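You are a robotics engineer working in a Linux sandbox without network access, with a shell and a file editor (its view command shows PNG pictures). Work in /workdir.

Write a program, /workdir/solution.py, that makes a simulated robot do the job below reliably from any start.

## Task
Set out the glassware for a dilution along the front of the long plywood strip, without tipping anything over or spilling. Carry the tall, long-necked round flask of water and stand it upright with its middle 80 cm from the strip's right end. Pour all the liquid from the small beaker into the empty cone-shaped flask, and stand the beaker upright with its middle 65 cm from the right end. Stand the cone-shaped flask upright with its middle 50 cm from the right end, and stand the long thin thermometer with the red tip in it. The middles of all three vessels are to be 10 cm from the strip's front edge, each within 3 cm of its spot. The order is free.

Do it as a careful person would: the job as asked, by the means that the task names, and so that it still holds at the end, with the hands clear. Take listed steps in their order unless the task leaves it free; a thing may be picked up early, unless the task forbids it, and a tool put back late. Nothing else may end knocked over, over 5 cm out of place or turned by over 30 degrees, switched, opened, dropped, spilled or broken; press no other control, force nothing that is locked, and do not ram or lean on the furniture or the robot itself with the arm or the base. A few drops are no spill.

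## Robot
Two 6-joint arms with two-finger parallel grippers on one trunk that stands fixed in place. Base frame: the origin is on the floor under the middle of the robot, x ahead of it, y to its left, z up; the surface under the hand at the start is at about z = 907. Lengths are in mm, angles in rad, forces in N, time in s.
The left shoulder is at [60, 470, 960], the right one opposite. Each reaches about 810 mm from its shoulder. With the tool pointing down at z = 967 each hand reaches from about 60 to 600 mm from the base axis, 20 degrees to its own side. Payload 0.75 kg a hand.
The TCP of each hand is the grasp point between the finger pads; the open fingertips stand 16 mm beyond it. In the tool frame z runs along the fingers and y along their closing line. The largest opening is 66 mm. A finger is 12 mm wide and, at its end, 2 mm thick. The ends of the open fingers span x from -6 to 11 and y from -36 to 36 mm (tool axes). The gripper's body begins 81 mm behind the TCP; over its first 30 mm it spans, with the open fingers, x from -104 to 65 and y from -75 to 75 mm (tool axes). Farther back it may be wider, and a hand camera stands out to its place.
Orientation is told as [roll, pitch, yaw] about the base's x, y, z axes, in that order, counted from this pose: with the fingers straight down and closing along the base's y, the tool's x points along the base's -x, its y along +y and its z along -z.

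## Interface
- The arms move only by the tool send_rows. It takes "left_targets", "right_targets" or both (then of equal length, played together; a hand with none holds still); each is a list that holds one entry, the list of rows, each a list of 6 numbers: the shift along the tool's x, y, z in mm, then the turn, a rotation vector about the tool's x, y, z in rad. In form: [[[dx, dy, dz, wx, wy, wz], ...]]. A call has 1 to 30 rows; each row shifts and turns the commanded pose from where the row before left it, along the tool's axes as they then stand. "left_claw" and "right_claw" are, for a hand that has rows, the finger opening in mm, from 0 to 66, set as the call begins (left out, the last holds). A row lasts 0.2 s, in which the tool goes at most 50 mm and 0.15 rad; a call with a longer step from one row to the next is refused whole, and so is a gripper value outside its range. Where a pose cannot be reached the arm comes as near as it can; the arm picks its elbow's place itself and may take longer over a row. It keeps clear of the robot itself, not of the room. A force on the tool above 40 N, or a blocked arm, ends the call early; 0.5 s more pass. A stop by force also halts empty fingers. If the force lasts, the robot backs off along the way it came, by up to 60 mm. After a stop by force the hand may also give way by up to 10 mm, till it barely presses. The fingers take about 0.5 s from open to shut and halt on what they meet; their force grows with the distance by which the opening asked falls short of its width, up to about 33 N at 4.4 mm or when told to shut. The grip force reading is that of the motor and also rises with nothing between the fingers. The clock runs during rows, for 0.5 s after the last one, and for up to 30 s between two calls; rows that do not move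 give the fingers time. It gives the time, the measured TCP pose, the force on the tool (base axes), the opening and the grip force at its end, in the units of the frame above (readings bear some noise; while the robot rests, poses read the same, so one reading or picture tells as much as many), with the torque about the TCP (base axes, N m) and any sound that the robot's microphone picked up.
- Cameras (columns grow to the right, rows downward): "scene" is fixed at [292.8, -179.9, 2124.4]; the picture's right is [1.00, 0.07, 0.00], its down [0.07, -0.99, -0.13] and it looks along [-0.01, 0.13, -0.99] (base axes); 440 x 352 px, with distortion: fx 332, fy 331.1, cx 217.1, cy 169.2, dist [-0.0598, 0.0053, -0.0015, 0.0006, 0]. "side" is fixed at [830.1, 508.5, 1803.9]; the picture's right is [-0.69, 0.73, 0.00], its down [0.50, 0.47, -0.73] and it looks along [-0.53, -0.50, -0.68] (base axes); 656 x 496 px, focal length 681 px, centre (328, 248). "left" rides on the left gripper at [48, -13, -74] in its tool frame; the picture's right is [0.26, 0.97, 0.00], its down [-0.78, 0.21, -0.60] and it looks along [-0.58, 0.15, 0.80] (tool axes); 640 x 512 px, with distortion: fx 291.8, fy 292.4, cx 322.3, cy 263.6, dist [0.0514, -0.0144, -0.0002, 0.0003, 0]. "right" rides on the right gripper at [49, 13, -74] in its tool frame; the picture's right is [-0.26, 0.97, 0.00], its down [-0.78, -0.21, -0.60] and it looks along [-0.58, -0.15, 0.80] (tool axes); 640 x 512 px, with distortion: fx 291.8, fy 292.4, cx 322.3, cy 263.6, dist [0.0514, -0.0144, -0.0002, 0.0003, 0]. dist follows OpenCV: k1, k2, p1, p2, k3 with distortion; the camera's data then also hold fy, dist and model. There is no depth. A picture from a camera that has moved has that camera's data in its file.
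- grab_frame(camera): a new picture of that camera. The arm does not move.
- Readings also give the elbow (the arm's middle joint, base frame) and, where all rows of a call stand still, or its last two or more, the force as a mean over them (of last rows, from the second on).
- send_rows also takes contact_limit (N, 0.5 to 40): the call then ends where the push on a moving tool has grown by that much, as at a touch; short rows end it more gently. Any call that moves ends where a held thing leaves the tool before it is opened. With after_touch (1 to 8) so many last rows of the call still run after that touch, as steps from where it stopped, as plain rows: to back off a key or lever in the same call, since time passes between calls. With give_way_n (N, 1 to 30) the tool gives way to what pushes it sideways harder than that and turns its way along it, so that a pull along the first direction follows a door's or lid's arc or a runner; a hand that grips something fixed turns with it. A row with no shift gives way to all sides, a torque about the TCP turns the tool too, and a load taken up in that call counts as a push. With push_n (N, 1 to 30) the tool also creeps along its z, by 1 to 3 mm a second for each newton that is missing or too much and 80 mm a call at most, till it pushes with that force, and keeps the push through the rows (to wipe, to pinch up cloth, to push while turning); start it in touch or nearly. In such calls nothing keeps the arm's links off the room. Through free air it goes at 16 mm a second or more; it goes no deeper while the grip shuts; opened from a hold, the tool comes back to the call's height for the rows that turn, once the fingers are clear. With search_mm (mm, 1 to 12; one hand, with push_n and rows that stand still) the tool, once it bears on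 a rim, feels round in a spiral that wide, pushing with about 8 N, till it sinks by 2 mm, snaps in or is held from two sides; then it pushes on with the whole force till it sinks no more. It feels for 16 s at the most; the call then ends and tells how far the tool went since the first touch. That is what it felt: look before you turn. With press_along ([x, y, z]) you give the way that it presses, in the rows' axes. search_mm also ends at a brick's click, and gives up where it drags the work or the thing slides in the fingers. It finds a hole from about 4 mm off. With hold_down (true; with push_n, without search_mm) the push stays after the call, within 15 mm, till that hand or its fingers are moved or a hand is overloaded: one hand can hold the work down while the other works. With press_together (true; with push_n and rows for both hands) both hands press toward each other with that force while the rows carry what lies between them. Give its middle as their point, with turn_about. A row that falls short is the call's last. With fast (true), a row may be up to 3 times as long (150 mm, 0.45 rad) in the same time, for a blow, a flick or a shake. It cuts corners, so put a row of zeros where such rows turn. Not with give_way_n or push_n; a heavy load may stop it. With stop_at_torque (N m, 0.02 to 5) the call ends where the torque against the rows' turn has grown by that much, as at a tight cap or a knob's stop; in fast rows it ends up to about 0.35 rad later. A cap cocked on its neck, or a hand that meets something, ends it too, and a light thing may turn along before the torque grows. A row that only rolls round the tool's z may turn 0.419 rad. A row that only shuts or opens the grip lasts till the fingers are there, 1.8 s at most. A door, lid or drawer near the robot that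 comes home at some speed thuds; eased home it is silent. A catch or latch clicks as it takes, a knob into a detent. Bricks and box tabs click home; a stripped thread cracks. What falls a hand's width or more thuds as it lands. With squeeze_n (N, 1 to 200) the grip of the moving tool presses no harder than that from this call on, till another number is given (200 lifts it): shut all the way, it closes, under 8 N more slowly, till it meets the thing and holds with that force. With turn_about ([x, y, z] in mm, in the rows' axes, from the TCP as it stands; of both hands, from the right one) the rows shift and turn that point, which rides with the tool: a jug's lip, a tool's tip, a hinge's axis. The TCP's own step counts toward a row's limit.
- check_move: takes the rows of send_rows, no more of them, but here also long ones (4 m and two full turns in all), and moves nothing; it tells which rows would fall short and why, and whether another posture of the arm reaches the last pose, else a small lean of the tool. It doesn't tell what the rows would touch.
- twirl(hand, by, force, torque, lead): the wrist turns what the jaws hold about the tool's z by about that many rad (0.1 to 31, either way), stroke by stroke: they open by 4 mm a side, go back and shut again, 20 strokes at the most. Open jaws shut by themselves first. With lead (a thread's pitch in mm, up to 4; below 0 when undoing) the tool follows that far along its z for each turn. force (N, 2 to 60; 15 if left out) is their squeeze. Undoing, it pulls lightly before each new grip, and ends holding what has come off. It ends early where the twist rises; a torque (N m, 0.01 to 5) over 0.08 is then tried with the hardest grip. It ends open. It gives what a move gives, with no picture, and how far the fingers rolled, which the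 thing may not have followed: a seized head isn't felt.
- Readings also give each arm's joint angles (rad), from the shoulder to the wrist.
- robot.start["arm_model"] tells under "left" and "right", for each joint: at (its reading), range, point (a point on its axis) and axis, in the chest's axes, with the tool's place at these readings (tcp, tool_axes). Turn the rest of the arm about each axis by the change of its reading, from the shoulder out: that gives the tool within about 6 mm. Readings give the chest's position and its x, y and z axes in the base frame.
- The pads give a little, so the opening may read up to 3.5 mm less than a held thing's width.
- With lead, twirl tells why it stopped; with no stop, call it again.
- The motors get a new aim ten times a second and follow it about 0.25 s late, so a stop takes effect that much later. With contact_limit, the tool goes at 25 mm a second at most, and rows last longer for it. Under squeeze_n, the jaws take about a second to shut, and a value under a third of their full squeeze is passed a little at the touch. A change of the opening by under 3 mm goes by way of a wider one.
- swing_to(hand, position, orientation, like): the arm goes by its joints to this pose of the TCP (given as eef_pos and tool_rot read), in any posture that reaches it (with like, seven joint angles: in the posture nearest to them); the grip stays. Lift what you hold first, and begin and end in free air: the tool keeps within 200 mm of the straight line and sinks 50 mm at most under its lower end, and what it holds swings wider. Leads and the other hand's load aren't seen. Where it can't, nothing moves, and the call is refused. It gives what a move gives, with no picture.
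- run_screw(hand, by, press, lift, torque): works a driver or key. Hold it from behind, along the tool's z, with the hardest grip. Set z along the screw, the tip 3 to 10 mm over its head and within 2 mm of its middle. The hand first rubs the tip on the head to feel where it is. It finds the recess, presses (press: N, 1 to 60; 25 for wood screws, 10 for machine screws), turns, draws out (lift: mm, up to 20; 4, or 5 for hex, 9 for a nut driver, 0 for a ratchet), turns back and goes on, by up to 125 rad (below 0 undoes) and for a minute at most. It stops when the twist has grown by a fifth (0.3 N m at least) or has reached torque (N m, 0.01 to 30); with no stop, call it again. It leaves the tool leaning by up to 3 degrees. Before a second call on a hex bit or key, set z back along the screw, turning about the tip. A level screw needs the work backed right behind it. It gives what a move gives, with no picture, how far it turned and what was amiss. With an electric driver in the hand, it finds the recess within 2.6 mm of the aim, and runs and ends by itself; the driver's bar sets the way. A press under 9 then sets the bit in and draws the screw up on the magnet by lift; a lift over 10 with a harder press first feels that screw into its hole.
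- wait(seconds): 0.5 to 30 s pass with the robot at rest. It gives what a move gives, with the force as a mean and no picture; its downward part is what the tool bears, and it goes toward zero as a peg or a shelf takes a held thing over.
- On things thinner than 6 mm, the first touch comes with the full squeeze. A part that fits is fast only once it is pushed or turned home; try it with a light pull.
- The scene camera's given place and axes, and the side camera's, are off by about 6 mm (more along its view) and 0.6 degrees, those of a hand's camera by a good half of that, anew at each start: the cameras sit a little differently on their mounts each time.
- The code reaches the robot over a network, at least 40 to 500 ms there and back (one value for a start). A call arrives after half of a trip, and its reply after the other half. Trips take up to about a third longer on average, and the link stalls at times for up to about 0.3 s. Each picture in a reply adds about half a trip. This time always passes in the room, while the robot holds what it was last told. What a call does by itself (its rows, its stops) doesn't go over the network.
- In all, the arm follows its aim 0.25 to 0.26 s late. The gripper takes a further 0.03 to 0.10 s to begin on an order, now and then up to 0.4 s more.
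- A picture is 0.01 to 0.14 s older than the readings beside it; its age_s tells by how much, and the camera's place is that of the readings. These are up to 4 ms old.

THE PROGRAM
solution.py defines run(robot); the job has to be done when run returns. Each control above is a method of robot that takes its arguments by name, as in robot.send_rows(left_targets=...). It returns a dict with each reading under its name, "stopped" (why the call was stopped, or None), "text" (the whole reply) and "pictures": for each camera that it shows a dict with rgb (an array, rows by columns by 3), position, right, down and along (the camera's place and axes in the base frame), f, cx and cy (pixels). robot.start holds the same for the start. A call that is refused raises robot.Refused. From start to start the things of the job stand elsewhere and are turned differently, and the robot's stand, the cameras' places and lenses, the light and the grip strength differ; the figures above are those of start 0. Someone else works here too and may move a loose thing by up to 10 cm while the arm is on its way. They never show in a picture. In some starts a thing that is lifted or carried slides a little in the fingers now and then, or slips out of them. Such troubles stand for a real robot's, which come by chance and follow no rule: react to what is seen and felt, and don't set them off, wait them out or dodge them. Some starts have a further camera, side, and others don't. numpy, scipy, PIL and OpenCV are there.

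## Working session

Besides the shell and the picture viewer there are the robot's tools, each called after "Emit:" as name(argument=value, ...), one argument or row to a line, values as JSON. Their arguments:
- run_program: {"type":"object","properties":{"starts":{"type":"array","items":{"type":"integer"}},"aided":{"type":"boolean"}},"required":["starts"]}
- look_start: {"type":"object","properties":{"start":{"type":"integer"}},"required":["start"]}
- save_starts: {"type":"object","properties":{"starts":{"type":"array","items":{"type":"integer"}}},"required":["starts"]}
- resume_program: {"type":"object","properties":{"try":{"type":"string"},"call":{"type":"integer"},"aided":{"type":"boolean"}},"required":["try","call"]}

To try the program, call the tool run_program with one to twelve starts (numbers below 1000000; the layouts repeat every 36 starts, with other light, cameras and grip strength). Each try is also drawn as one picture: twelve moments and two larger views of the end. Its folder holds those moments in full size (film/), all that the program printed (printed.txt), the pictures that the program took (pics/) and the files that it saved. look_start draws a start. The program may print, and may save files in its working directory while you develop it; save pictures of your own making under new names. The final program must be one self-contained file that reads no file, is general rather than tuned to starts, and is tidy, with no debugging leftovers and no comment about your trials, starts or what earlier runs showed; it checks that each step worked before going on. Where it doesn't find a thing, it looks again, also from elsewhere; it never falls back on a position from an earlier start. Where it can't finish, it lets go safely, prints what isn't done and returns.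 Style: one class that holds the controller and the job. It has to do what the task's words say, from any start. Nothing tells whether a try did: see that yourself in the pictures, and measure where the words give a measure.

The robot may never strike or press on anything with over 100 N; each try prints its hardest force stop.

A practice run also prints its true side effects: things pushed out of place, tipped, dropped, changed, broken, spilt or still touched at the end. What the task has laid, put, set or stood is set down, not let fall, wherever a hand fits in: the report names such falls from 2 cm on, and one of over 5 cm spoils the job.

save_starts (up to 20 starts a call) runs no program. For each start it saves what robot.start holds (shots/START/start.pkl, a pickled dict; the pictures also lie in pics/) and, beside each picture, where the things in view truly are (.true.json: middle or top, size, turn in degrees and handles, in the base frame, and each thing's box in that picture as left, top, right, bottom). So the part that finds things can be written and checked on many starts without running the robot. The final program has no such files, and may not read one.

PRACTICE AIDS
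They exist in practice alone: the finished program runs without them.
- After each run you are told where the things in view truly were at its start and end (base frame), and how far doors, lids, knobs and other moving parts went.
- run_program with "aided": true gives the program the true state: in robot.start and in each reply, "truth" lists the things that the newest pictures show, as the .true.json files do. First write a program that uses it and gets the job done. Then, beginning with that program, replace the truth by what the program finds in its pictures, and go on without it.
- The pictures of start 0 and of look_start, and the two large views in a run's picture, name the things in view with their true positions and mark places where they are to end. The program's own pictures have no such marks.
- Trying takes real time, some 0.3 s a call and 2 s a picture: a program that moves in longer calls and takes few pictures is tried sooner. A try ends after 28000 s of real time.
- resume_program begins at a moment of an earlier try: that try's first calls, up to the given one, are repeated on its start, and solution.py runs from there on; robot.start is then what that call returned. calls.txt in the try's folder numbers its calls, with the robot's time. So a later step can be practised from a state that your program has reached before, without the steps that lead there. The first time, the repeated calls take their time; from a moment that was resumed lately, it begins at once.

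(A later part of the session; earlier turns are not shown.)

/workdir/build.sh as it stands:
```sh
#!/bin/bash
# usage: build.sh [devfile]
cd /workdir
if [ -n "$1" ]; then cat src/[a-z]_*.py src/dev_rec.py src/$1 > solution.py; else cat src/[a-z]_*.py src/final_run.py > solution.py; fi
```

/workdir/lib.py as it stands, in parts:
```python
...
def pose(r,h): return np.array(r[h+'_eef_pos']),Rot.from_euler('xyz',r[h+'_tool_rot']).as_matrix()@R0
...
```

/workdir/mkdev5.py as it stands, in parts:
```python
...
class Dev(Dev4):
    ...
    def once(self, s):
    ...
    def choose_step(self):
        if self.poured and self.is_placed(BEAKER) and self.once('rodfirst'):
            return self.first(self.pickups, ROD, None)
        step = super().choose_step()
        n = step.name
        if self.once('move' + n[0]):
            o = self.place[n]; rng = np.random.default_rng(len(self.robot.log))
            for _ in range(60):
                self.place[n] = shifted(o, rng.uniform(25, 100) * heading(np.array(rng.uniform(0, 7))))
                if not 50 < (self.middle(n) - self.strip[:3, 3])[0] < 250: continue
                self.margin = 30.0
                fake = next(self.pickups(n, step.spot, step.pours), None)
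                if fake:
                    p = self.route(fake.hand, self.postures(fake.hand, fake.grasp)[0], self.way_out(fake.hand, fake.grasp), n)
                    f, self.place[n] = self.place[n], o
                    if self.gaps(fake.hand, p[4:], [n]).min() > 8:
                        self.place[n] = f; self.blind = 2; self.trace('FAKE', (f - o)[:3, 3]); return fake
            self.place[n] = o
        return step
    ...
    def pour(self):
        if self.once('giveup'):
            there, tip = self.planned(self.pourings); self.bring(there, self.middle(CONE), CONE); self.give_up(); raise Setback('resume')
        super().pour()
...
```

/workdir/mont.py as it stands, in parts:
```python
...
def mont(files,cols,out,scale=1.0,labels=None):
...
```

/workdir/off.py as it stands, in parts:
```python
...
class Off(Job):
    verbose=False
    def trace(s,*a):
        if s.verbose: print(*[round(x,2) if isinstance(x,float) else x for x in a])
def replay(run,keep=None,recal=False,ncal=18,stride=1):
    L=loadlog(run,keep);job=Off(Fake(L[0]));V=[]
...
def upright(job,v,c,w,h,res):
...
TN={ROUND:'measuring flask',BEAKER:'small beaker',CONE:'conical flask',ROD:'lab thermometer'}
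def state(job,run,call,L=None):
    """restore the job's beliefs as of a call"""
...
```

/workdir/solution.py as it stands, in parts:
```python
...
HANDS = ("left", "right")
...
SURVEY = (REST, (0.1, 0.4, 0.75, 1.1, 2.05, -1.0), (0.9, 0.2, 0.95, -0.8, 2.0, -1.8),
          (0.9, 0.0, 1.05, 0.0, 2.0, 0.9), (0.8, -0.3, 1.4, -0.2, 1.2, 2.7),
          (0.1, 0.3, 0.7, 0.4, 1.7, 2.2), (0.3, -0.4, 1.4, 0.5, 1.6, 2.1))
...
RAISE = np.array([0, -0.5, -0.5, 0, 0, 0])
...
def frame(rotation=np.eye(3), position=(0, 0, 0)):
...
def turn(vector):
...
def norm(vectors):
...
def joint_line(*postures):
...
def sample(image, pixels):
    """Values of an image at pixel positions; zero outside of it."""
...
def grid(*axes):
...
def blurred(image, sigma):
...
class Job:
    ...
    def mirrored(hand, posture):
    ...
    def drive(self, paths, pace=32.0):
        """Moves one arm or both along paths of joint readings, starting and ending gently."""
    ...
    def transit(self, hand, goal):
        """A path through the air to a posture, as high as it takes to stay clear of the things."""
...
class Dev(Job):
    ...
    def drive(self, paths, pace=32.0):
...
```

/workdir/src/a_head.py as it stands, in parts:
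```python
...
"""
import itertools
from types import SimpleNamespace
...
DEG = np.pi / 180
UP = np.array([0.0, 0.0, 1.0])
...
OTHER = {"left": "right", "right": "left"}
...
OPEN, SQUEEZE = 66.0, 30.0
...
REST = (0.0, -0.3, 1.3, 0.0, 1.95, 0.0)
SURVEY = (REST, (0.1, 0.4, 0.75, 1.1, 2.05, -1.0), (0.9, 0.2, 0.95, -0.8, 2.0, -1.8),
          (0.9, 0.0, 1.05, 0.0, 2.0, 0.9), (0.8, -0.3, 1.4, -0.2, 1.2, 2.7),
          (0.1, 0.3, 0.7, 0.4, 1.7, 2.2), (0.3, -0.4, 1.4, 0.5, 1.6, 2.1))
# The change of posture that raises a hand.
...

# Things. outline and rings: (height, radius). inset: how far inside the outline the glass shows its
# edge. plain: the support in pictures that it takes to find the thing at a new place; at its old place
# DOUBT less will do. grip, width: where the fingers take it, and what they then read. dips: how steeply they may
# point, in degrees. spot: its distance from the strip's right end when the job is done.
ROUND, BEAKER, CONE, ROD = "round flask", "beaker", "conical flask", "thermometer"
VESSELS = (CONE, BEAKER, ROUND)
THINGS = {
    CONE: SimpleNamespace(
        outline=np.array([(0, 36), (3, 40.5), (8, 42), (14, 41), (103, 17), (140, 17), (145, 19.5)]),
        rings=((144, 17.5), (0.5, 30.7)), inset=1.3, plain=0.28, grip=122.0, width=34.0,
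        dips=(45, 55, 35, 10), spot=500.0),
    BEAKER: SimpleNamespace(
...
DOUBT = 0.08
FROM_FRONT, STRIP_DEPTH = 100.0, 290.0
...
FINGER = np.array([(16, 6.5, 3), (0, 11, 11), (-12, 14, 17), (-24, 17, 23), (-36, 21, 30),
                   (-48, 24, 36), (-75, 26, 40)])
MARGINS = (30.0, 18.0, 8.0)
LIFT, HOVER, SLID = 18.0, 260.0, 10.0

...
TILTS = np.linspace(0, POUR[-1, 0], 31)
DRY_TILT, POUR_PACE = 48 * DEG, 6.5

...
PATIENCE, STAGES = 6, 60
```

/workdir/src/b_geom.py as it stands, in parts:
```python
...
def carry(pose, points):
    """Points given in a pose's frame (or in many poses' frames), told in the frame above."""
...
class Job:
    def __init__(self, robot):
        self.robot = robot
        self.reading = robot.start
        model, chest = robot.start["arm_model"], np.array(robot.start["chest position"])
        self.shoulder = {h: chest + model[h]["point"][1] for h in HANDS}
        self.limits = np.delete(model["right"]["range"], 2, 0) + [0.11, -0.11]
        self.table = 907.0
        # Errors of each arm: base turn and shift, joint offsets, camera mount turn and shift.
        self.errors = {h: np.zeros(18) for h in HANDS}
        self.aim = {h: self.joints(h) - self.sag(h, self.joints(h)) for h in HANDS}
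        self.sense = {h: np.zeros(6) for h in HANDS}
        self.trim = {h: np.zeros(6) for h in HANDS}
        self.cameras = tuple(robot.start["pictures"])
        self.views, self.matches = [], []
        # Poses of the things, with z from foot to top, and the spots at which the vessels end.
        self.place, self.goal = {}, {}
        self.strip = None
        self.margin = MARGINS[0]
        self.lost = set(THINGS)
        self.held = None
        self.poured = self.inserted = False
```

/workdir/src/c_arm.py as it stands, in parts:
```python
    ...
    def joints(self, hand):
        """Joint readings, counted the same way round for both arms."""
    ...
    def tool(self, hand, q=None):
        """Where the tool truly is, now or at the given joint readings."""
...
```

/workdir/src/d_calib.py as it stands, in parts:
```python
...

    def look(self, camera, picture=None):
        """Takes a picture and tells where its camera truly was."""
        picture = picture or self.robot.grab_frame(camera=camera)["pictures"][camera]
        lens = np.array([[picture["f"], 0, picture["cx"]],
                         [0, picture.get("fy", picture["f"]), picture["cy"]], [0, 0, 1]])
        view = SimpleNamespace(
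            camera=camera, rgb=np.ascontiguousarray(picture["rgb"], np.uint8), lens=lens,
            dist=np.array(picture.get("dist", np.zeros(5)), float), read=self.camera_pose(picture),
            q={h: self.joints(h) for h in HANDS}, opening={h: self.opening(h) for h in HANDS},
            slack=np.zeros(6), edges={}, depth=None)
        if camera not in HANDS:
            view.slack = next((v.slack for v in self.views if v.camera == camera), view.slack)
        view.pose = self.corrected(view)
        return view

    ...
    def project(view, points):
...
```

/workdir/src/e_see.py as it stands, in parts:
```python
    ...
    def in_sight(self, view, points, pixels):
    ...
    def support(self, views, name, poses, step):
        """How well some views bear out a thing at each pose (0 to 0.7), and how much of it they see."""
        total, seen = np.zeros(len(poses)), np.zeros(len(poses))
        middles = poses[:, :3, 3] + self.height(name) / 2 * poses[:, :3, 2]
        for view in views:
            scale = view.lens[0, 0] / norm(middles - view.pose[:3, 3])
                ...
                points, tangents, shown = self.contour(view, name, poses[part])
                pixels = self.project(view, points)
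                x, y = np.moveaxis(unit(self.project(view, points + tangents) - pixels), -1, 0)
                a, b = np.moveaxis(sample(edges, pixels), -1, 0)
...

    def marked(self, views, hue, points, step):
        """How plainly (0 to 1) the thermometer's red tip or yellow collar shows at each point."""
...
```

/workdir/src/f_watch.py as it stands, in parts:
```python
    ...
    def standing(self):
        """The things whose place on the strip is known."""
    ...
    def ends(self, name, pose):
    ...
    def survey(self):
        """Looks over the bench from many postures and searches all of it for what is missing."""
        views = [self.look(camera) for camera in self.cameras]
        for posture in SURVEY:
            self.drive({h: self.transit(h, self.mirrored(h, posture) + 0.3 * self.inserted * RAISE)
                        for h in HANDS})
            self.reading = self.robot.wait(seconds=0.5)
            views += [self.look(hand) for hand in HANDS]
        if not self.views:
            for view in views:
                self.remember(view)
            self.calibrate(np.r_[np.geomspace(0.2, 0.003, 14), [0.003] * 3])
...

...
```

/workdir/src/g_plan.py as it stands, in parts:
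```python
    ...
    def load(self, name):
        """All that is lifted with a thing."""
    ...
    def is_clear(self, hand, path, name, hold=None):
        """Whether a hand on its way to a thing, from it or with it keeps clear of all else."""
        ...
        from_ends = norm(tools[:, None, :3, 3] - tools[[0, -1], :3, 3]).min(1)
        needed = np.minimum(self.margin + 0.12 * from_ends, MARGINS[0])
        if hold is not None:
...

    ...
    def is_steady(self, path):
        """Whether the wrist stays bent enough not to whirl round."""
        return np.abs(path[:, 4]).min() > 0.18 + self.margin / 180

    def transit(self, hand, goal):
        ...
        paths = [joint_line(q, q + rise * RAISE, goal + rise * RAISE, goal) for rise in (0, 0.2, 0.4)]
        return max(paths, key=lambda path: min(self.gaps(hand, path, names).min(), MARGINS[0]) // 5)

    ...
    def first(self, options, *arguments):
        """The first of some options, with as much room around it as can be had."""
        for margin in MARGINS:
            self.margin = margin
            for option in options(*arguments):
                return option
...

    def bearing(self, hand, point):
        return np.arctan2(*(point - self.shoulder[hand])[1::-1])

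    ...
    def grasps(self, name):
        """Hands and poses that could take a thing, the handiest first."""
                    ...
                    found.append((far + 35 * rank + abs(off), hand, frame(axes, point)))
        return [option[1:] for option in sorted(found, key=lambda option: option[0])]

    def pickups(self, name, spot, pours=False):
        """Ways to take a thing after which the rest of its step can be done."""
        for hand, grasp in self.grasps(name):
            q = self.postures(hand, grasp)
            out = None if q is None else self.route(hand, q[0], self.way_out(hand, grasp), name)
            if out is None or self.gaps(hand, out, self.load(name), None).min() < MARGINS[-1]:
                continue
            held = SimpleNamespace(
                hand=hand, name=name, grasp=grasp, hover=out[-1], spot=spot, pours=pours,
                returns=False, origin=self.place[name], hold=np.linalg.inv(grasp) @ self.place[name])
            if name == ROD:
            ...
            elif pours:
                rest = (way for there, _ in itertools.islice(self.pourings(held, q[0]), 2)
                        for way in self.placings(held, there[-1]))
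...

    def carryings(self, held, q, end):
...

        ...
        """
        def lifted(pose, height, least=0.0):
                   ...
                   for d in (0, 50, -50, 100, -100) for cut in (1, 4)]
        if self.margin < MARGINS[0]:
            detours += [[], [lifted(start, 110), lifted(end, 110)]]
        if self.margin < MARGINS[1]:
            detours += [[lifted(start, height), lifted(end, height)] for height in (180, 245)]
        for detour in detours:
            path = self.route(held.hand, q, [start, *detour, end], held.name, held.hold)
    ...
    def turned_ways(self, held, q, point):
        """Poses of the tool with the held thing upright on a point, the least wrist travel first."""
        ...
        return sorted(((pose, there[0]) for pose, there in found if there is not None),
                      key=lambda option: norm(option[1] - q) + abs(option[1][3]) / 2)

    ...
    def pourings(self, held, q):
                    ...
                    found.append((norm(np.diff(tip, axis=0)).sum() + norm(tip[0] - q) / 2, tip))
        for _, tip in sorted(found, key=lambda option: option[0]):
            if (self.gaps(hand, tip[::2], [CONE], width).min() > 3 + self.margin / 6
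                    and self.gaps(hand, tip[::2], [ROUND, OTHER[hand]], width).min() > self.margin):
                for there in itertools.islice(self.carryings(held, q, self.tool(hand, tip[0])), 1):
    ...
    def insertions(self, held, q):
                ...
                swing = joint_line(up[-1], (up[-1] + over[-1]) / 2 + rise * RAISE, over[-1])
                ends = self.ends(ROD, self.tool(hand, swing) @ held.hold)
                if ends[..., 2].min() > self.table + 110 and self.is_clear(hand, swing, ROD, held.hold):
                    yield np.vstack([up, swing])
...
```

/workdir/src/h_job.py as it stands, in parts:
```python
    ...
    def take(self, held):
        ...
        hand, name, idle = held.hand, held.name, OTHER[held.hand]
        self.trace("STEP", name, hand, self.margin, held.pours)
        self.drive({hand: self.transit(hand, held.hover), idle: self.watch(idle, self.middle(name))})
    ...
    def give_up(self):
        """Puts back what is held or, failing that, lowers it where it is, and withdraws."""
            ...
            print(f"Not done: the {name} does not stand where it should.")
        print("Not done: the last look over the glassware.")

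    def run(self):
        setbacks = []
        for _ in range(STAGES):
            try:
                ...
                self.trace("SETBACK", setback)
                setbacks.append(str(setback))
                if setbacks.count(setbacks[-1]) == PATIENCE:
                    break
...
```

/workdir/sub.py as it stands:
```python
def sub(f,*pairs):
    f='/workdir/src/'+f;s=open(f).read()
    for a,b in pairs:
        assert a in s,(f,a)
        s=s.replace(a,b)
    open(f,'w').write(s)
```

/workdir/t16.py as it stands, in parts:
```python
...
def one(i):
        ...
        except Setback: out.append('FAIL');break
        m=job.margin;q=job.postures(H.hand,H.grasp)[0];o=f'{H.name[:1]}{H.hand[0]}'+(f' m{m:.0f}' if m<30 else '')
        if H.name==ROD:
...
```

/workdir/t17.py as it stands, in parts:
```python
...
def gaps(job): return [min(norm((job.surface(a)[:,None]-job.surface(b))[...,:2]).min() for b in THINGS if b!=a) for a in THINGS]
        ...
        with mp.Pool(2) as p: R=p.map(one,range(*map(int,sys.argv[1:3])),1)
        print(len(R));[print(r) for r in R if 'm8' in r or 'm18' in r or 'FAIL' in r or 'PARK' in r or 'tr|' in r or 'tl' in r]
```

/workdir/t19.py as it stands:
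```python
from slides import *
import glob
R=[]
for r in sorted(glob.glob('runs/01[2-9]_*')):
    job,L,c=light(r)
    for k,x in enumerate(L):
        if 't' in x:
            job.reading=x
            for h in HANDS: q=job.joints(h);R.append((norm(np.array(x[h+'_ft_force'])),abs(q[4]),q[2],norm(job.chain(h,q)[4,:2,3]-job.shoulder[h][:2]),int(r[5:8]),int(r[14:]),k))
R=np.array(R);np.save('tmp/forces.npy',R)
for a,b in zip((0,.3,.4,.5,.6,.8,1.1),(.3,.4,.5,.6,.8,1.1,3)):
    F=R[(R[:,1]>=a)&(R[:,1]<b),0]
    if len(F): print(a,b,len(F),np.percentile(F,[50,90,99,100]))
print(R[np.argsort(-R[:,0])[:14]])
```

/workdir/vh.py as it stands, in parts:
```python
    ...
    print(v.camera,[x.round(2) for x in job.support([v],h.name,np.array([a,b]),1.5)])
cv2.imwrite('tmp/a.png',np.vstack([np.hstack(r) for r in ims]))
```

```bash
cd /workdir; export OMP_NUM_THREADS=1 OPENBLAS_NUM_THREADS=1; python - <<'EOF'
import numpy as np
R=np.load('tmp/forces.npy')
e=(0,.6,.7,.8,.9,1.0,1.1,1.3,1.6,3)
for a,b in zip(e,e[1:]):
    S=R[(R[:,2]>=a)&(R[:,2]<b)]
    for nm,F in (('survey',S[S[:,6]<33,0]),('work',S[S[:,6]>=33,0])):
        if len(F): print(a,b,nm,len(F),np.percentile(F,[50,90,99,100]).round(),end='   ')
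    print()
EOF
```

```text
0 0.6 work 7 [10. 30. 34. 34.]   
0.6 0.7 survey 54 [27. 31. 34. 34.]   0.6 0.7 work 30 [16. 35. 37. 37.]   
0.7 0.8 survey 274 [27. 30. 33. 33.]   0.7 0.8 work 149 [12. 31. 37. 40.]   
0.8 0.9 work 217 [22. 29. 33. 33.]   
0.9 1.0 survey 164 [23. 27. 28. 28.]   0.9 1.0 work 156 [17. 29. 31. 33.]   
1.0 1.1 survey 164 [20. 24. 25. 26.]   1.0 1.1 work 202 [21. 27. 31. 32.]   
1.1 1.3 survey 57 [17. 19. 20. 20.]   1.1 1.3 work 400 [12. 24. 27. 29.]   
1.3 1.6 survey 559 [16. 19. 20. 21.]   1.3 1.6 work 4741 [ 7. 17. 21. 25.]   
1.6 3 work 1892 [ 8. 16. 22. 31.]   
```

```bash
cd /workdir && export OMP_NUM_THREADS=1 OPENBLAS_NUM_THREADS=1; python - <<'EOF'
from sub import sub
sub('g_plan.py',('''        """Whether the wrist stays bent enough not to whirl round."""
        return np.abs(path[:, 4]).min() > 0.18 + self.margin / 180''',
'''        """Whether wrist and elbow stay bent: one would whirl round, the other feign large forces."""
        return (np.abs(path[:, 4]).min() > 0.18 + self.margin / 180
                and path[:, 2].min() > 0.4 + self.margin / 64)'''))
sub('a_head.py',('(0.1, 0.4, 0.75, 1.1, 2.05, -1.0)','(0.1, 0.33, 0.87, 1.1, 2.02, -1.0)'),('(0.1, 0.3, 0.7, 0.4, 1.7, 2.2)','(0.1, 0.22, 0.86, 0.4, 1.63, 2.2)'))
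EOF
./build.sh dev4.py; timeout 500 python t16.py 0 36
```

```text
0 1s cr 0|bl 64 65|rl 0|tr                       1 0s br 64 54|cr 0|rl 0|tr
2 0s br 64 54|cr 0|rl 0|tr                       3 0s cr 0|bl 72 64|rl 0|tr
4 1s bl 0|br 75 65|cr 0|rl 0|tr                  5 2s br m18 75 54|cr 0|rl 0|tr
6 4s br m18 64 54|cr 0|rl 0|tr                   7 2s cr 0|bl 64 65|rl 0|tr m18
8 1s br m18 64 54|cr 0|rl 0|tr m18               9 1s bl m18 167 118|cr 0|rl 0|tr
10 0s br 64 54|cr 0|rl 0|tr                      11 1s bl 0|br 64 53|cr 0|rl 0|tr
12 2s bl m18 235 60|cr 0|rl 0|tr                 13 0s bl 64 54|rl 0|tr
14 0s cr 0|bl 64 65|rl 0|tr m18                  15 1s cr 0|bl 64 65|rl 0|tr
16 0s bl 64 64|cr 0|rl 0|tr                      17 1s cr 0|bl 64 65|rl 0|tr m18
18 3s cr m18 0|bl m18 227 94|rl 0|tr             19 1s cr 0|bl 64 54|rl 0|tr
20 0s br 75 54|cr 0|rl 0|tr                      21 0s cr 0|bl 64 64|rl 0|tr
22 1s cr 0|bl 64 65|rl 0|tr m18                  23 1s br 64 54|cr 0|rl 0|tr
24 0s bl 75 65|cr 0|rl 0|tr m18                  25 2s cr 0|bl 67 56|rl 0|tr
26 0s br 76 54|cr 0|rl 0|tr                      27 1s cr 0|bl 66 57|rl 0|tr
28 3s cr 0|bl 67 56|rl 0|tr                      29 1s cr 0|bl 76 54|rl 0|tr
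30 0s bl 64 54|cr 0|rl 0|tr m18                  31 3s br m18 64 54|cr 0|rl 0|tr
32 5s cl 0|bl 65 54|rl 0|tr                      33 1s cr 0|bl 64 65|rl 0|tr
34 0s br 64 54|cr 0|rl 0|tr                      35 1s cr 0|bl 64 64|rl 0|tr
```

```bash
cd /workdir; export OMP_NUM_THREADS=1 OPENBLAS_NUM_THREADS=1; grep -n -i "margin" src/[a-z]_*.py | cut -c1-140; python - <<'EOF'
from sub import sub
sub('a_head.py',('MARGINS = (30.0, 18.0, 8.0)\n','''# What a plan should keep to, from the best down to the least that will do: the room around arm and
# load, the least bend of wrist and elbow, and the heights at which a vessel may pass over things.
CARES = [SimpleNamespace(room=room, wrist=wrist, elbow=elbow, heights=heights)
         for room, wrist, elbow, heights in (
             (30, 0.35, 0.87, ()), (30, 0.35, 0.76, ()), (22, 0.3, 0.65, ()),
             (18, 0.28, 0.6, (0, 110)), (8, 0.22, 0.5, (0, 110, 180, 245)))]
'''))
sub('b_geom.py',('self.margin = MARGINS[0]','self.care = CARES[0]\n        self.setbacks, self.chance = [], np.random.default_rng(0)'))
sub('g_plan.py',
('np.minimum(self.margin + 0.12 * from_ends, MARGINS[0])','np.minimum(self.care.room + 0.12 * from_ends, CARES[0].room)'),
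('''        return (np.abs(path[:, 4]).min() > 0.18 + self.margin / 180
                and path[:, 2].min() > 0.4 + self.margin / 64)''','''        return np.abs(path[:, 4]).min() > self.care.wrist and path[:, 2].min() > self.care.elbow'''),
('.min(), MARGINS[0]) // 5)','.min(), CARES[0].room) // 5)'),
('''with as much room around it as can be had."""
        for margin in MARGINS:
            self.margin = margin
''','''planned with as much care as can be had."""
        for care in CARES:
            self.care = care
'''),
('None).min() < MARGINS[-1]:','None).min() < CARES[-1].room:'),
('''        if self.margin < MARGINS[0]:
            detours += [[], [lifted(start, 110), lifted(end, 110)]]
        if self.margin < MARGINS[1]:
            detours += [[lifted(start, height), lifted(end, height)] for height in (180, 245)]
''','''        detours += [[lifted(start, height), lifted(end, height)] for height in self.care.heights]
'''),
('3 + self.margin / 6','3 + self.care.room / 6'),('.min() > self.margin):','.min() > self.care.room):'),
('''    def bearing(self''','''    def whim(self):
        """A share from 0 to 1 that varies the choices once the same setback has come twice."""
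        return self.chance.random() * (len(self.setbacks) > len(set(self.setbacks)))

    def bearing(self'''),
('return [option[1:] for option in sorted(found, key=lambda option: option[0])]','found.sort(key=lambda option: option[0] + 80 * self.whim())\n        return [option[1:] for option in found]'),
('abs(option[1][3]) / 2)','abs(option[1][3]) / 2 + self.whim())'),
('for _, tip in sorted(found, key=lambda option: option[0]):','for _, tip in sorted(found, key=lambda option: option[0] + self.whim() / 2):'))
sub('h_job.py',('self.margin, held.pours','CARES.index(self.care), held.pours'),('        setbacks = []\n',''),
('''                setbacks.append(str(setback))
                if setbacks.count(setbacks[-1]) == PATIENCE:''','''                self.setbacks.append(str(setback))
                if self.setbacks.count(str(setback)) == PATIENCE:'''))
import re
s=open('t16.py').read().replace("m=job.margin","m=CARES.index(job.care)").replace("f' m{m:.0f}' if m<30","f' m{m}' if m");open('t16.py','w').write(s)
s=open('t17.py').read().replace("'m8' in r or 'm18' in r","'m3' in r or 'm4' in r");open('t17.py','w').write(s)
s=open('mkdev5.py').read().replace("self.margin = 30.0","self.care = CARES[1]");open('mkdev5.py','w').write(s)
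EOF
./build.sh dev4.py; grep -c -i margin solution.py; timeout 500 python t16.py 0 36
```

```text
src/a_head.py:77:MARGINS = (30.0, 18.0, 8.0)
src/b_geom.py:105:        self.margin = MARGINS[0]
src/g_plan.py:51:        needed = np.minimum(self.margin + 0.12 * from_ends, MARGINS[0])
src/g_plan.py:69:        return (np.abs(path[:, 4]).min() > 0.18 + self.margin / 180
src/g_plan.py:70:                and path[:, 2].min() > 0.4 + self.margin / 64)
src/g_plan.py:76:        return max(paths, key=lambda path: min(self.gaps(hand, path, names).min(), MARGINS[0]) // 5)
src/g_plan.py:82:        for margin in MARGINS:
src/g_plan.py:83:            self.margin = margin
src/g_plan.py:127:            if out is None or self.gaps(hand, out, self.load(name), None).min() < MARGINS[-1]:
src/g_plan.py:155:        if self.margin < MARGINS[0]:
src/g_plan.py:157:        if self.margin < MARGINS[1]:
src/g_plan.py:201:            if (self.gaps(hand, tip[::2], [CONE], width).min() > 3 + self.margin / 6
src/g_plan.py:202:                    and self.gaps(hand, tip[::2], [ROUND, OTHER[hand]], width).min() > self.margin):
src/h_job.py:46:        self.trace("STEP", name, hand, self.margin, held.pours)
0
0 1s cr 0|bl 64 65|rl 0|tr                       1 0s br 64 54|cr 0|rl 0|tr
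2 0s br 64 54|cr 0|rl 0|tr                       3 0s cr 0|bl 72 64|rl 0|tr
4 1s bl 0|br 75 65|cr 0|rl 0|tr                  5 3s bl m1 0|cr 0|bl 66 56|rl 0|tr
6 3s br m1 64 54|cr 0|rl 0|tr                    7 1s cr 0|bl 64 65|rl 0|tr m1
8 1s br m1 64 54|cr 0|rl 0|tr m1                 9 4s bl m1 0|br m1 72 60|cr 0|rl 0|tr
10 0s br 64 54|cr 0|rl 0|tr                      11 1s bl 0|br 64 53|cr 0|rl 0|tr
12 4s cr m1 0|br m1 75 65|rl 0|tr                13 0s bl 64 54|rl 0|tr
14 0s cr 0|bl 64 65|rl 0|tr m1                   15 1s cr 0|bl 64 65|rl 0|tr
16 0s bl 64 64|cr 0|rl 0|tr                      17 1s cr 0|bl 64 65|rl 0|tr m1
18 2s cr m1 0|bl m1 66 60|rl 0|tr                19 1s cr 0|bl 64 54|rl 0|tr
20 0s br 75 54|cr 0|rl 0|tr                      21 0s cr 0|bl 64 64|rl 0|tr
22 1s cr 0|bl 64 65|rl 0|tr m1                   23 0s br 64 54|cr 0|rl 0|tr
24 0s bl 75 65|cr 0|rl 0|tr m1                   25 1s cr 0|bl 67 56|rl 0|tr
26 0s br 76 54|cr 0|rl 0|tr                      27 1s cr 0|bl 66 57|rl 0|tr
28 2s cr 0|bl 67 56|rl 0|tr                      29 1s cr 0|bl 76 54|rl 0|tr
30 0s bl 64 54|cr 0|rl 0|tr m1                   31 2s br m1 64 54|cr 0|rl 0|tr
32 4s cl 0|bl 65 54|rl 0|tr                      33 1s cr 0|bl 64 65|rl 0|tr
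34 0s br 64 54|cr 0|rl 0|tr                      35 1s cr 0|bl 64 64|rl 0|tr
```

```bash
cd /workdir && export OMP_NUM_THREADS=1 OPENBLAS_NUM_THREADS=1; python - <<'EOF'
from off import *
ims=[]
for run,c,c0 in (('runs/015_start45',149,144),('runs/015_start50',123,118)):
    job,V,L=replay(run,keep=(c-1,c,c+3,c+4));state(job,run,c0,L)
    job.reading=V[-1].reading
    print(job.gaps('right',job.joints('right')[None],[CONE]),carry(np.linalg.inv(job.tool('right')),job.ends(CONE,job.place[CONE])),job.table)
    for k in range(c0,c+10):
        t=[o for o in L[k].get('truth',[]) if o['name']==TN[CONE]]
        if t and 'camera' in L[k]['call'][1]: print(k,t[0]['centre'],t[0].get('tilt'),end='; ')
    for v in V[4:7]:
        im,f=upright(job,v,job.place[CONE][:3,3]+110*UP,330,330,.7);ims.append(im)
mont(ims,3,'tmp/a.png')
EOF
```

```text
[0.] [[ 76.18 -42.64  99.01]
 [-27.05 -42.83  -2.81]] 901.4110457132366
144 [354.0, -82.0, 979.0] 0; 148 [358.0, -79.0, 982.0] 4; 149 [358.0, -79.0, 982.0] 4; 151 [359.0, -78.0, 982.0] 4; 153 [359.0, -78.0, 982.0] 5; 154 [359.0, -78.0, 982.0] 5; 158 [354.0, -81.0, 979.0] 0; [0.] [[ 72.64  30.16 102.36]
 [-30.72  29.76   0.67]] 905.5826811817993
118 [486.0, -114.0, 979.0] 0; 122 [489.0, -111.0, 981.0] 3; 123 [489.0, -111.0, 981.0] 3; 125 [490.0, -111.0, 982.0] 4; 127 [490.0, -111.0, 982.0] 4; 128 [490.0, -111.0, 982.0] 4; 129 [490.0, -111.0, 982.0] 4; 
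```

View /workdir/tmp/a.png

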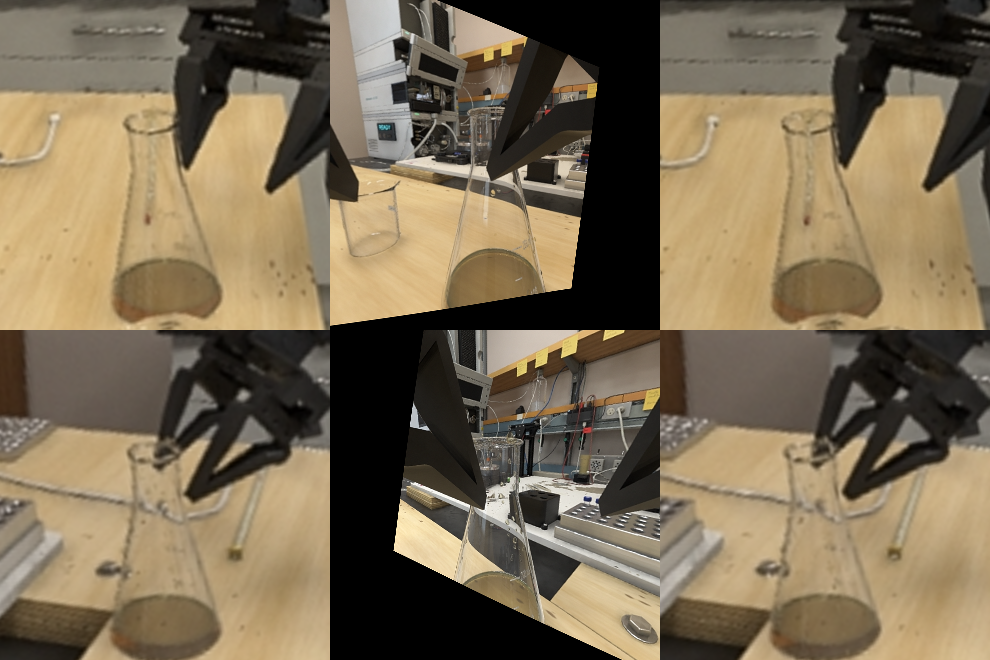

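```bash
cd /workdir && export OMP_NUM_THREADS=1 OPENBLAS_NUM_THREADS=1; python - <<'EOF'
from sub import sub
sub('f_watch.py',('''        """Looks over the bench from many postures and searches all of it for what is missing."""
        views = [self.look(camera) for camera in self.cameras]
        for posture in SURVEY:
            self.drive({h: self.transit(h, self.mirrored(h, posture) + 0.3 * self.inserted * RAISE)
                        for h in HANDS})
''','''        """Looks over the bench from many postures and searches all of it for what is missing.

        After a setback the arms turn to other places than before.
        """
        views = [self.look(camera) for camera in self.cameras]
        for posture in np.array(SURVEY) + 0.3 * self.inserted * RAISE:
            if self.setbacks:
                posture[0] += (0.5 - posture[0]) * self.chance.random()
            self.drive({h: self.transit(h, self.mirrored(h, posture)) for h in HANDS})
'''))
sub('d_calib.py',('def look(self, camera, picture=None):','def look(self, camera):'),('picture = picture or self.robot','picture = self.robot'))
sub('h_job.py',('''        print("Not done: the last look over the glassware.")''','''        print("Not done: the final check of where everything stands.")'''))
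s=open('off.py').read().replace('''    verbose=False
''','''    verbose=False
    def look(s,c,p):
        s.robot.grab_frame=lambda camera:dict(pictures={camera:p});return super().look(c)
''');open('off.py','w').write(s)
s=open('build.sh').read().replace('src/final_run.py > solution.py',"src/final_run.py | grep -v 'self\\.trace(' > solution.py");open('build.sh','w').write(s)
s=open('mkdev5.py').read().replace("if self.once('giveup'):","if 'giveup' in self.scen:").replace("self.give_up();","self.once('giveup'); self.give_up();");open('mkdev5.py','w').write(s)
EOF
./build.sh; python -c "import solution"; wc -l solution.py; grep -v 'self.trace(' -n src/[a-z]_*.py | awk '{l=$0; sub(/^[^:]*:[0-9]*:/,"",l); if (length(l)>100) print}' | cut -c5-; python -m pyflakes solution.py 2>&1 | head
```

```text
1368 solution.py
a_head.py:42:# edge. plain: the support in pictures that it takes to find the thing at a new place; at its old place
a_head.py:43:# DOUBT less will do. grip, width: where the fingers take it, and what they then read. dips: how steeply they may
a_head.py:49:        outline=np.array([(0, 36), (3, 40.5), (8, 42), (14, 41), (103, 17), (140, 17), (145, 19.5)]),
a_head.py:86:POUR = np.array([(0, -65, 30), (30, -28, 27), (48, -6, 25), (60, -2, 19), (75, -2.5, 14), (90, -2.5, 10),
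d_calib.py:31:            pose = base @ true @ np.linalg.inv(read) @ pose @ frame(turn(errors[12:15]), errors[15:])
e_see.py:10:                finger = np.array([(x, view.opening[hand] / 2 + y, z + 1) for z, half, thick in FINGER
e_see.py:51:        """Points of a thing's outline and rings at some poses, their tangents, and which there are."""
e_see.py:75:        """How well some views bear out a thing at each pose (0 to 0.7), and how much of it they see."""
e_see.py:86:                weight = shown * self.in_sight(view, points, pixels) * np.minimum(scale[part, None], 1)
e_see.py:92:                total *= self.marked(views, hue, poses[:, :3, 3] + along * poses[:, :3, 2], step) ** 0.5
e_see.py:99:            pixels, scale = self.project(view, points), view.lens[0, 0] / norm(points - view.pose[:3, 3])
e_see.py:103:                spots = sample(blurred(self.spots(view, hue, size), size * (0.25 + step / 40)), pixels)
e_see.py:119:            poses = axes @ frame(turn(moves[:, 3:] / lever), moves[:, :3]) @ np.linalg.inv(axes) @ pose
e_see.py:153:            inside, outside = (sample(wood, ((points + d * inward)[..., 1::-1] - (ys[0], xs[0])) / 4)
e_see.py:165:        self.strip = frame(np.c_[back, left, UP], x * back + y[end.argmax()] * left + self.table * UP)
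e_see.py:166:        self.goal = {name: (self.strip @ [FROM_FRONT, THINGS[name].spot, 0, 1])[:3] for name in VESSELS}
e_see.py:171:        spots = carry(self.strip, grid(np.arange(-70, 400, step), np.arange(-50, 1250, step), 0)[:, :, 0])
f_watch.py:133:        """Whether the thermometer's tip shows on the conical flask's floor and its collar over it."""
g_plan.py:23:        return carry(pose, (radii[:, None, None] * around + heights[:, None, None] * UP).reshape(-1, 3))
g_plan.py:48:        others = [other for other in self.standing() + [OTHER[hand]] if other not in self.load(name)]
g_plan.py:58:        return (self.gaps(hand, path, others, OPEN if hold is None else THINGS[name].width) > needed).all()
g_plan.py:63:        if path is None or not self.is_steady(path[1:]) or not self.is_clear(hand, path, name, hold):
g_plan.py:68:        """Whether wrist and elbow stay bent: one would whirl round, the other feign large forces."""
g_plan.py:74:        paths = [joint_line(q, q + rise * RAISE, goal + rise * RAISE, goal) for rise in (0, 0.2, 0.4)]
g_plan.py:75:        return max(paths, key=lambda path: min(self.gaps(hand, path, names).min(), CARES[0].room) // 5)
g_plan.py:112:                for off, slant, roll in itertools.product((0, 30, -20), (0, 12, -12, 24), (0, np.pi)):
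g_plan.py:120:                for (rank, dip), off in itertools.product(enumerate(thing.dips), range(-80, 81, 20)):
g_plan.py:135:                returns=False, origin=self.place[name], hold=np.linalg.inv(grasp) @ self.place[name])
g_plan.py:169:        """Poses of the tool with the held thing upright on a point, the least wrist travel first."""
g_plan.py:170:        poses = frame(turn(np.arange(0, 360, 12)[:, None] * DEG * UP), point) @ np.linalg.inv(held.hold)
g_plan.py:203:                    and self.gaps(hand, tip[::2], [ROUND, OTHER[hand]], width).min() > self.care.room):
g_plan.py:212:        for down, there in self.turned_ways(held, q, self.place[CONE][:3, 3]) if up is not None else ():
g_plan.py:219:                if ends[..., 2].min() > self.table + 110 and self.is_clear(hand, swing, ROD, held.hold):
h_job.py:47:        self.drive({hand: self.transit(hand, held.hover), idle: self.watch(idle, self.middle(name))})
python3.13: No module named pyflakes
```

```bash
cd /workdir && export OMP_NUM_THREADS=1 OPENBLAS_NUM_THREADS=1; cp -r src tmp/src_before_wrap; python - <<'EOF'
from sub import sub
sub('a_head.py',
('''# Things. outline and rings: (height, radius). inset: how far inside the outline the glass shows its
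# edge. plain: the support in pictures that it takes to find the thing at a new place; at its old place
# DOUBT less will do. grip, width: where the fingers take it, and what they then read. dips: how steeply they may
# point, in degrees. spot: its distance from the strip's right end when the job is done.
''','''# The things of the job:
#   outline, rings  pairs of height and radius
#   inset           how far inside the outline the glass shows its edge
#   plain           the support in pictures that it takes to find the thing at a new place;
#                   at its old place DOUBT less will do
#   grip, width     the height at which the fingers take it, and the opening that they then read
#   dips            how steeply the fingers may point, in degrees
#   spot            its distance from the strip's right end when the job is done
'''),
('(103, 17), (140, 17), (145, 19.5)]),','(103, 17), (140, 17),\n                          (145, 19.5)]),'),
('(75, -2.5, 14), (90, -2.5, 10),\n                 (115','(75, -2.5, 14),\n                 (90, -2.5, 10), (115'),
('LIFT, HOVER, SLID = 18.0, 260.0, 10.0','''# Heights over the table of a carried vessel and of an empty hand, and the slide in the fingers
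# after which a path is planned anew.
LIFT, HOVER, SLID = 18.0, 260.0, 10.0'''),
('DRY_TILT, POUR_PACE','# The tilt up to which nothing runs out, and the pace beyond it in mm a row.\nDRY_TILT, POUR_PACE'))
sub('d_calib.py',('            pose = base @ true @ np.linalg.inv(read) @ pose @ frame(turn(errors[12:15]), errors[15:])',
'            mount = frame(turn(errors[12:15]), errors[15:])\n            pose = base @ true @ np.linalg.inv(read) @ pose @ mount'))
sub('e_see.py',
('''z + 1) for z, half, thick in FINGER
''','''z + 1)
                                   for z, half, thick in FINGER
'''),
('''"""Points of a thing's outline and rings at some poses, their tangents, and which there are."""''','''"""Points of a thing's outline and rings at some poses, their tangents, and which show."""'''),
('''"""How well some views bear out a thing at each pose (0 to 0.7), and how much of it they see."""''','''"""How well views bear out a thing at each pose (0 to 0.7), and how much of it they see."""'''),
('''                weight = shown * self.in_sight(view, points, pixels) * np.minimum(scale[part, None], 1)''','''                detail = np.minimum(scale[part, None], 1)
                weight = shown * self.in_sight(view, points, pixels) * detail'''),
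('''                total *= self.marked(views, hue, poses[:, :3, 3] + along * poses[:, :3, 2], step) ** 0.5''','''                points = poses[:, :3, 3] + along * poses[:, :3, 2]
                total *= self.marked(views, hue, points, step) ** 0.5'''),
('''            pixels, scale = self.project(view, points), view.lens[0, 0] / norm(points - view.pose[:3, 3])''','''            pixels = self.project(view, points)
            scale = view.lens[0, 0] / norm(points - view.pose[:3, 3])'''),
('''                spots = sample(blurred(self.spots(view, hue, size), size * (0.25 + step / 40)), pixels)''','''                blur = size * (0.25 + step / 40)
                spots = sample(blurred(self.spots(view, hue, size), blur), pixels)'''),
('''            poses = axes @ frame(turn(moves[:, 3:] / lever), moves[:, :3]) @ np.linalg.inv(axes) @ pose''','''            motions = frame(turn(moves[:, 3:] / lever), moves[:, :3])
            poses = axes @ motions @ np.linalg.inv(axes) @ pose'''),
('''            inside, outside = (sample(wood, ((points + d * inward)[..., 1::-1] - (ys[0], xs[0])) / 4)
                               for d in (5, -5))''','''            beside = np.array([points + 5 * inward, points - 5 * inward])
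            inside, outside = sample(wood, (beside[..., 1::-1] - (ys[0], xs[0])) / 4)'''),
('''        self.strip = frame(np.c_[back, left, UP], x * back + y[end.argmax()] * left + self.table * UP)
        self.goal = {name: (self.strip @ [FROM_FRONT, THINGS[name].spot, 0, 1])[:3] for name in VESSELS}''','''        corner = x * back + y[end.argmax()] * left + self.table * UP
        self.strip = frame(np.c_[back, left, UP], corner)
        for name in VESSELS:
            self.goal[name] = corner + FROM_FRONT * back + THINGS[name].spot * left'''),
('''        spots = carry(self.strip, grid(np.arange(-70, 400, step), np.arange(-50, 1250, step), 0)[:, :, 0])''','''        area = grid(np.arange(-70, 400, step), np.arange(-50, 1250, step), 0)[:, :, 0]
        spots = carry(self.strip, area)'''))
sub('f_watch.py',("""Whether the thermometer's tip shows on the conical flask's floor and its collar over it.""","""Whether the thermometer's tip shows on the flask's floor, and its collar over it."""))
sub('g_plan.py',
('''        return carry(pose, (radii[:, None, None] * around + heights[:, None, None] * UP).reshape(-1, 3))''','''        rings = radii[:, None, None] * around + heights[:, None, None] * UP
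        return carry(pose, rings.reshape(-1, 3))'''),
('''        others = [other for other in self.standing() + [OTHER[hand]] if other not in self.load(name)]''','''        others = [o for o in self.standing() + [OTHER[hand]] if o not in self.load(name)]'''),
('''        return (self.gaps(hand, path, others, OPEN if hold is None else THINGS[name].width) > needed).all()''','''        opening = OPEN if hold is None else THINGS[name].width
        return (self.gaps(hand, path, others, opening) > needed).all()'''),
('''        if path is None or not self.is_steady(path[1:]) or not self.is_clear(hand, path, name, hold):
            return None
        return path''','''        if path is not None and self.is_steady(path[1:]) and self.is_clear(hand, path, name, hold):
            return path
        return None'''),
('''Whether wrist and elbow stay bent: one would whirl round, the other feign large forces.''','''Whether wrist and elbow stay bent; nearly straight, they whirl or feign large forces.'''),
('''        paths = [joint_line(q, q + rise * RAISE, goal + rise * RAISE, goal) for rise in (0, 0.2, 0.4)]
        return max(paths, key=lambda path: min(self.gaps(hand, path, names).min(), CARES[0].room) // 5)''','''        paths = [joint_line(q, q + up * RAISE, goal + up * RAISE, goal) for up in (0, 0.2, 0.4)]
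        rooms = [min(self.gaps(hand, path, names).min(), CARES[0].room) // 5 for path in paths]
        return paths[np.argmax(rooms)]'''),
('''                for off, slant, roll in itertools.product((0, 30, -20), (0, 12, -12, 24), (0, np.pi)):''','''                for off, slant, roll in product((0, 30, -20), (0, 12, -12, 24), (0, np.pi)):'''),
('itertools.product(enumerate','product(enumerate'),('itertools.islice','islice'),
('''pours=pours,
                returns=False, origin=self.place[name], hold=np.linalg.inv(grasp) @ self.place[name])''','''pours=pours,
                returns=False, origin=origin, hold=np.linalg.inv(grasp) @ origin)'''),
('''        for hand, grasp in self.grasps(name):''','''        origin = self.place[name]
        for hand, grasp in self.grasps(name):'''),
('''Poses of the tool with the held thing upright on a point, the least wrist travel first.''','''Poses of the tool with the held thing upright on a point, the least travel first.'''),
('''        poses = frame(turn(np.arange(0, 360, 12)[:, None] * DEG * UP), point) @ np.linalg.inv(held.hold)''','''        yaws = np.arange(0, 360, 12)[:, None] * DEG
        poses = frame(turn(yaws * UP), point) @ np.linalg.inv(held.hold)'''),
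('''            if (self.gaps(hand, tip[::2], [CONE], width).min() > 3 + self.care.room / 6
                    and self.gaps(hand, tip[::2], [ROUND, OTHER[hand]], width).min() > self.care.room):''','''            to_flask, to_others = (self.gaps(hand, tip[::2], names, width).min()
                                   for names in ([CONE], [ROUND, OTHER[hand]]))
            if to_flask > 3 + self.care.room / 6 and to_others > self.care.room:'''),
('''        for down, there in self.turned_ways(held, q, self.place[CONE][:3, 3]) if up is not None else ():''','''        if up is None:
            return
        for down, there in self.turned_ways(held, q, self.place[CONE][:3, 3]):'''),
('''                ends = self.ends(ROD, self.tool(hand, swing) @ held.hold)
                if ends[..., 2].min() > self.table''','''                lowest = self.ends(ROD, self.tool(hand, swing) @ held.hold)[..., 2].min()
                if lowest > self.table'''))
sub('a_head.py',('import itertools','from itertools import islice, product'))
sub('d_calib.py',('itertools.islice','islice'))
sub('h_job.py',('''held.hover), idle: self.watch''','''held.hover),
                    idle: self.watch'''))
EOF
./build.sh; python -c "import solution"; wc -l solution.py; awk 'length>100' solution.py; grep -n itertools solution.py; python t16.py 0 6
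python mkdev5.py 51=giveup 40=laydown && ./build.sh dev5.py && python -c "import solution"
```

```text
1395 solution.py
8:from itertools import islice, product
0 1s cr 0|bl 64 65|rl 0|tr                       1 0s br 64 54|cr 0|rl 0|tr
2 0s br 64 54|cr 0|rl 0|tr                       3 0s cr 0|bl 72 64|rl 0|tr
4 1s bl 0|br 75 65|cr 0|rl 0|tr                  5 4s bl m1 0|cr 0|bl 66 56|rl 0|tr
```

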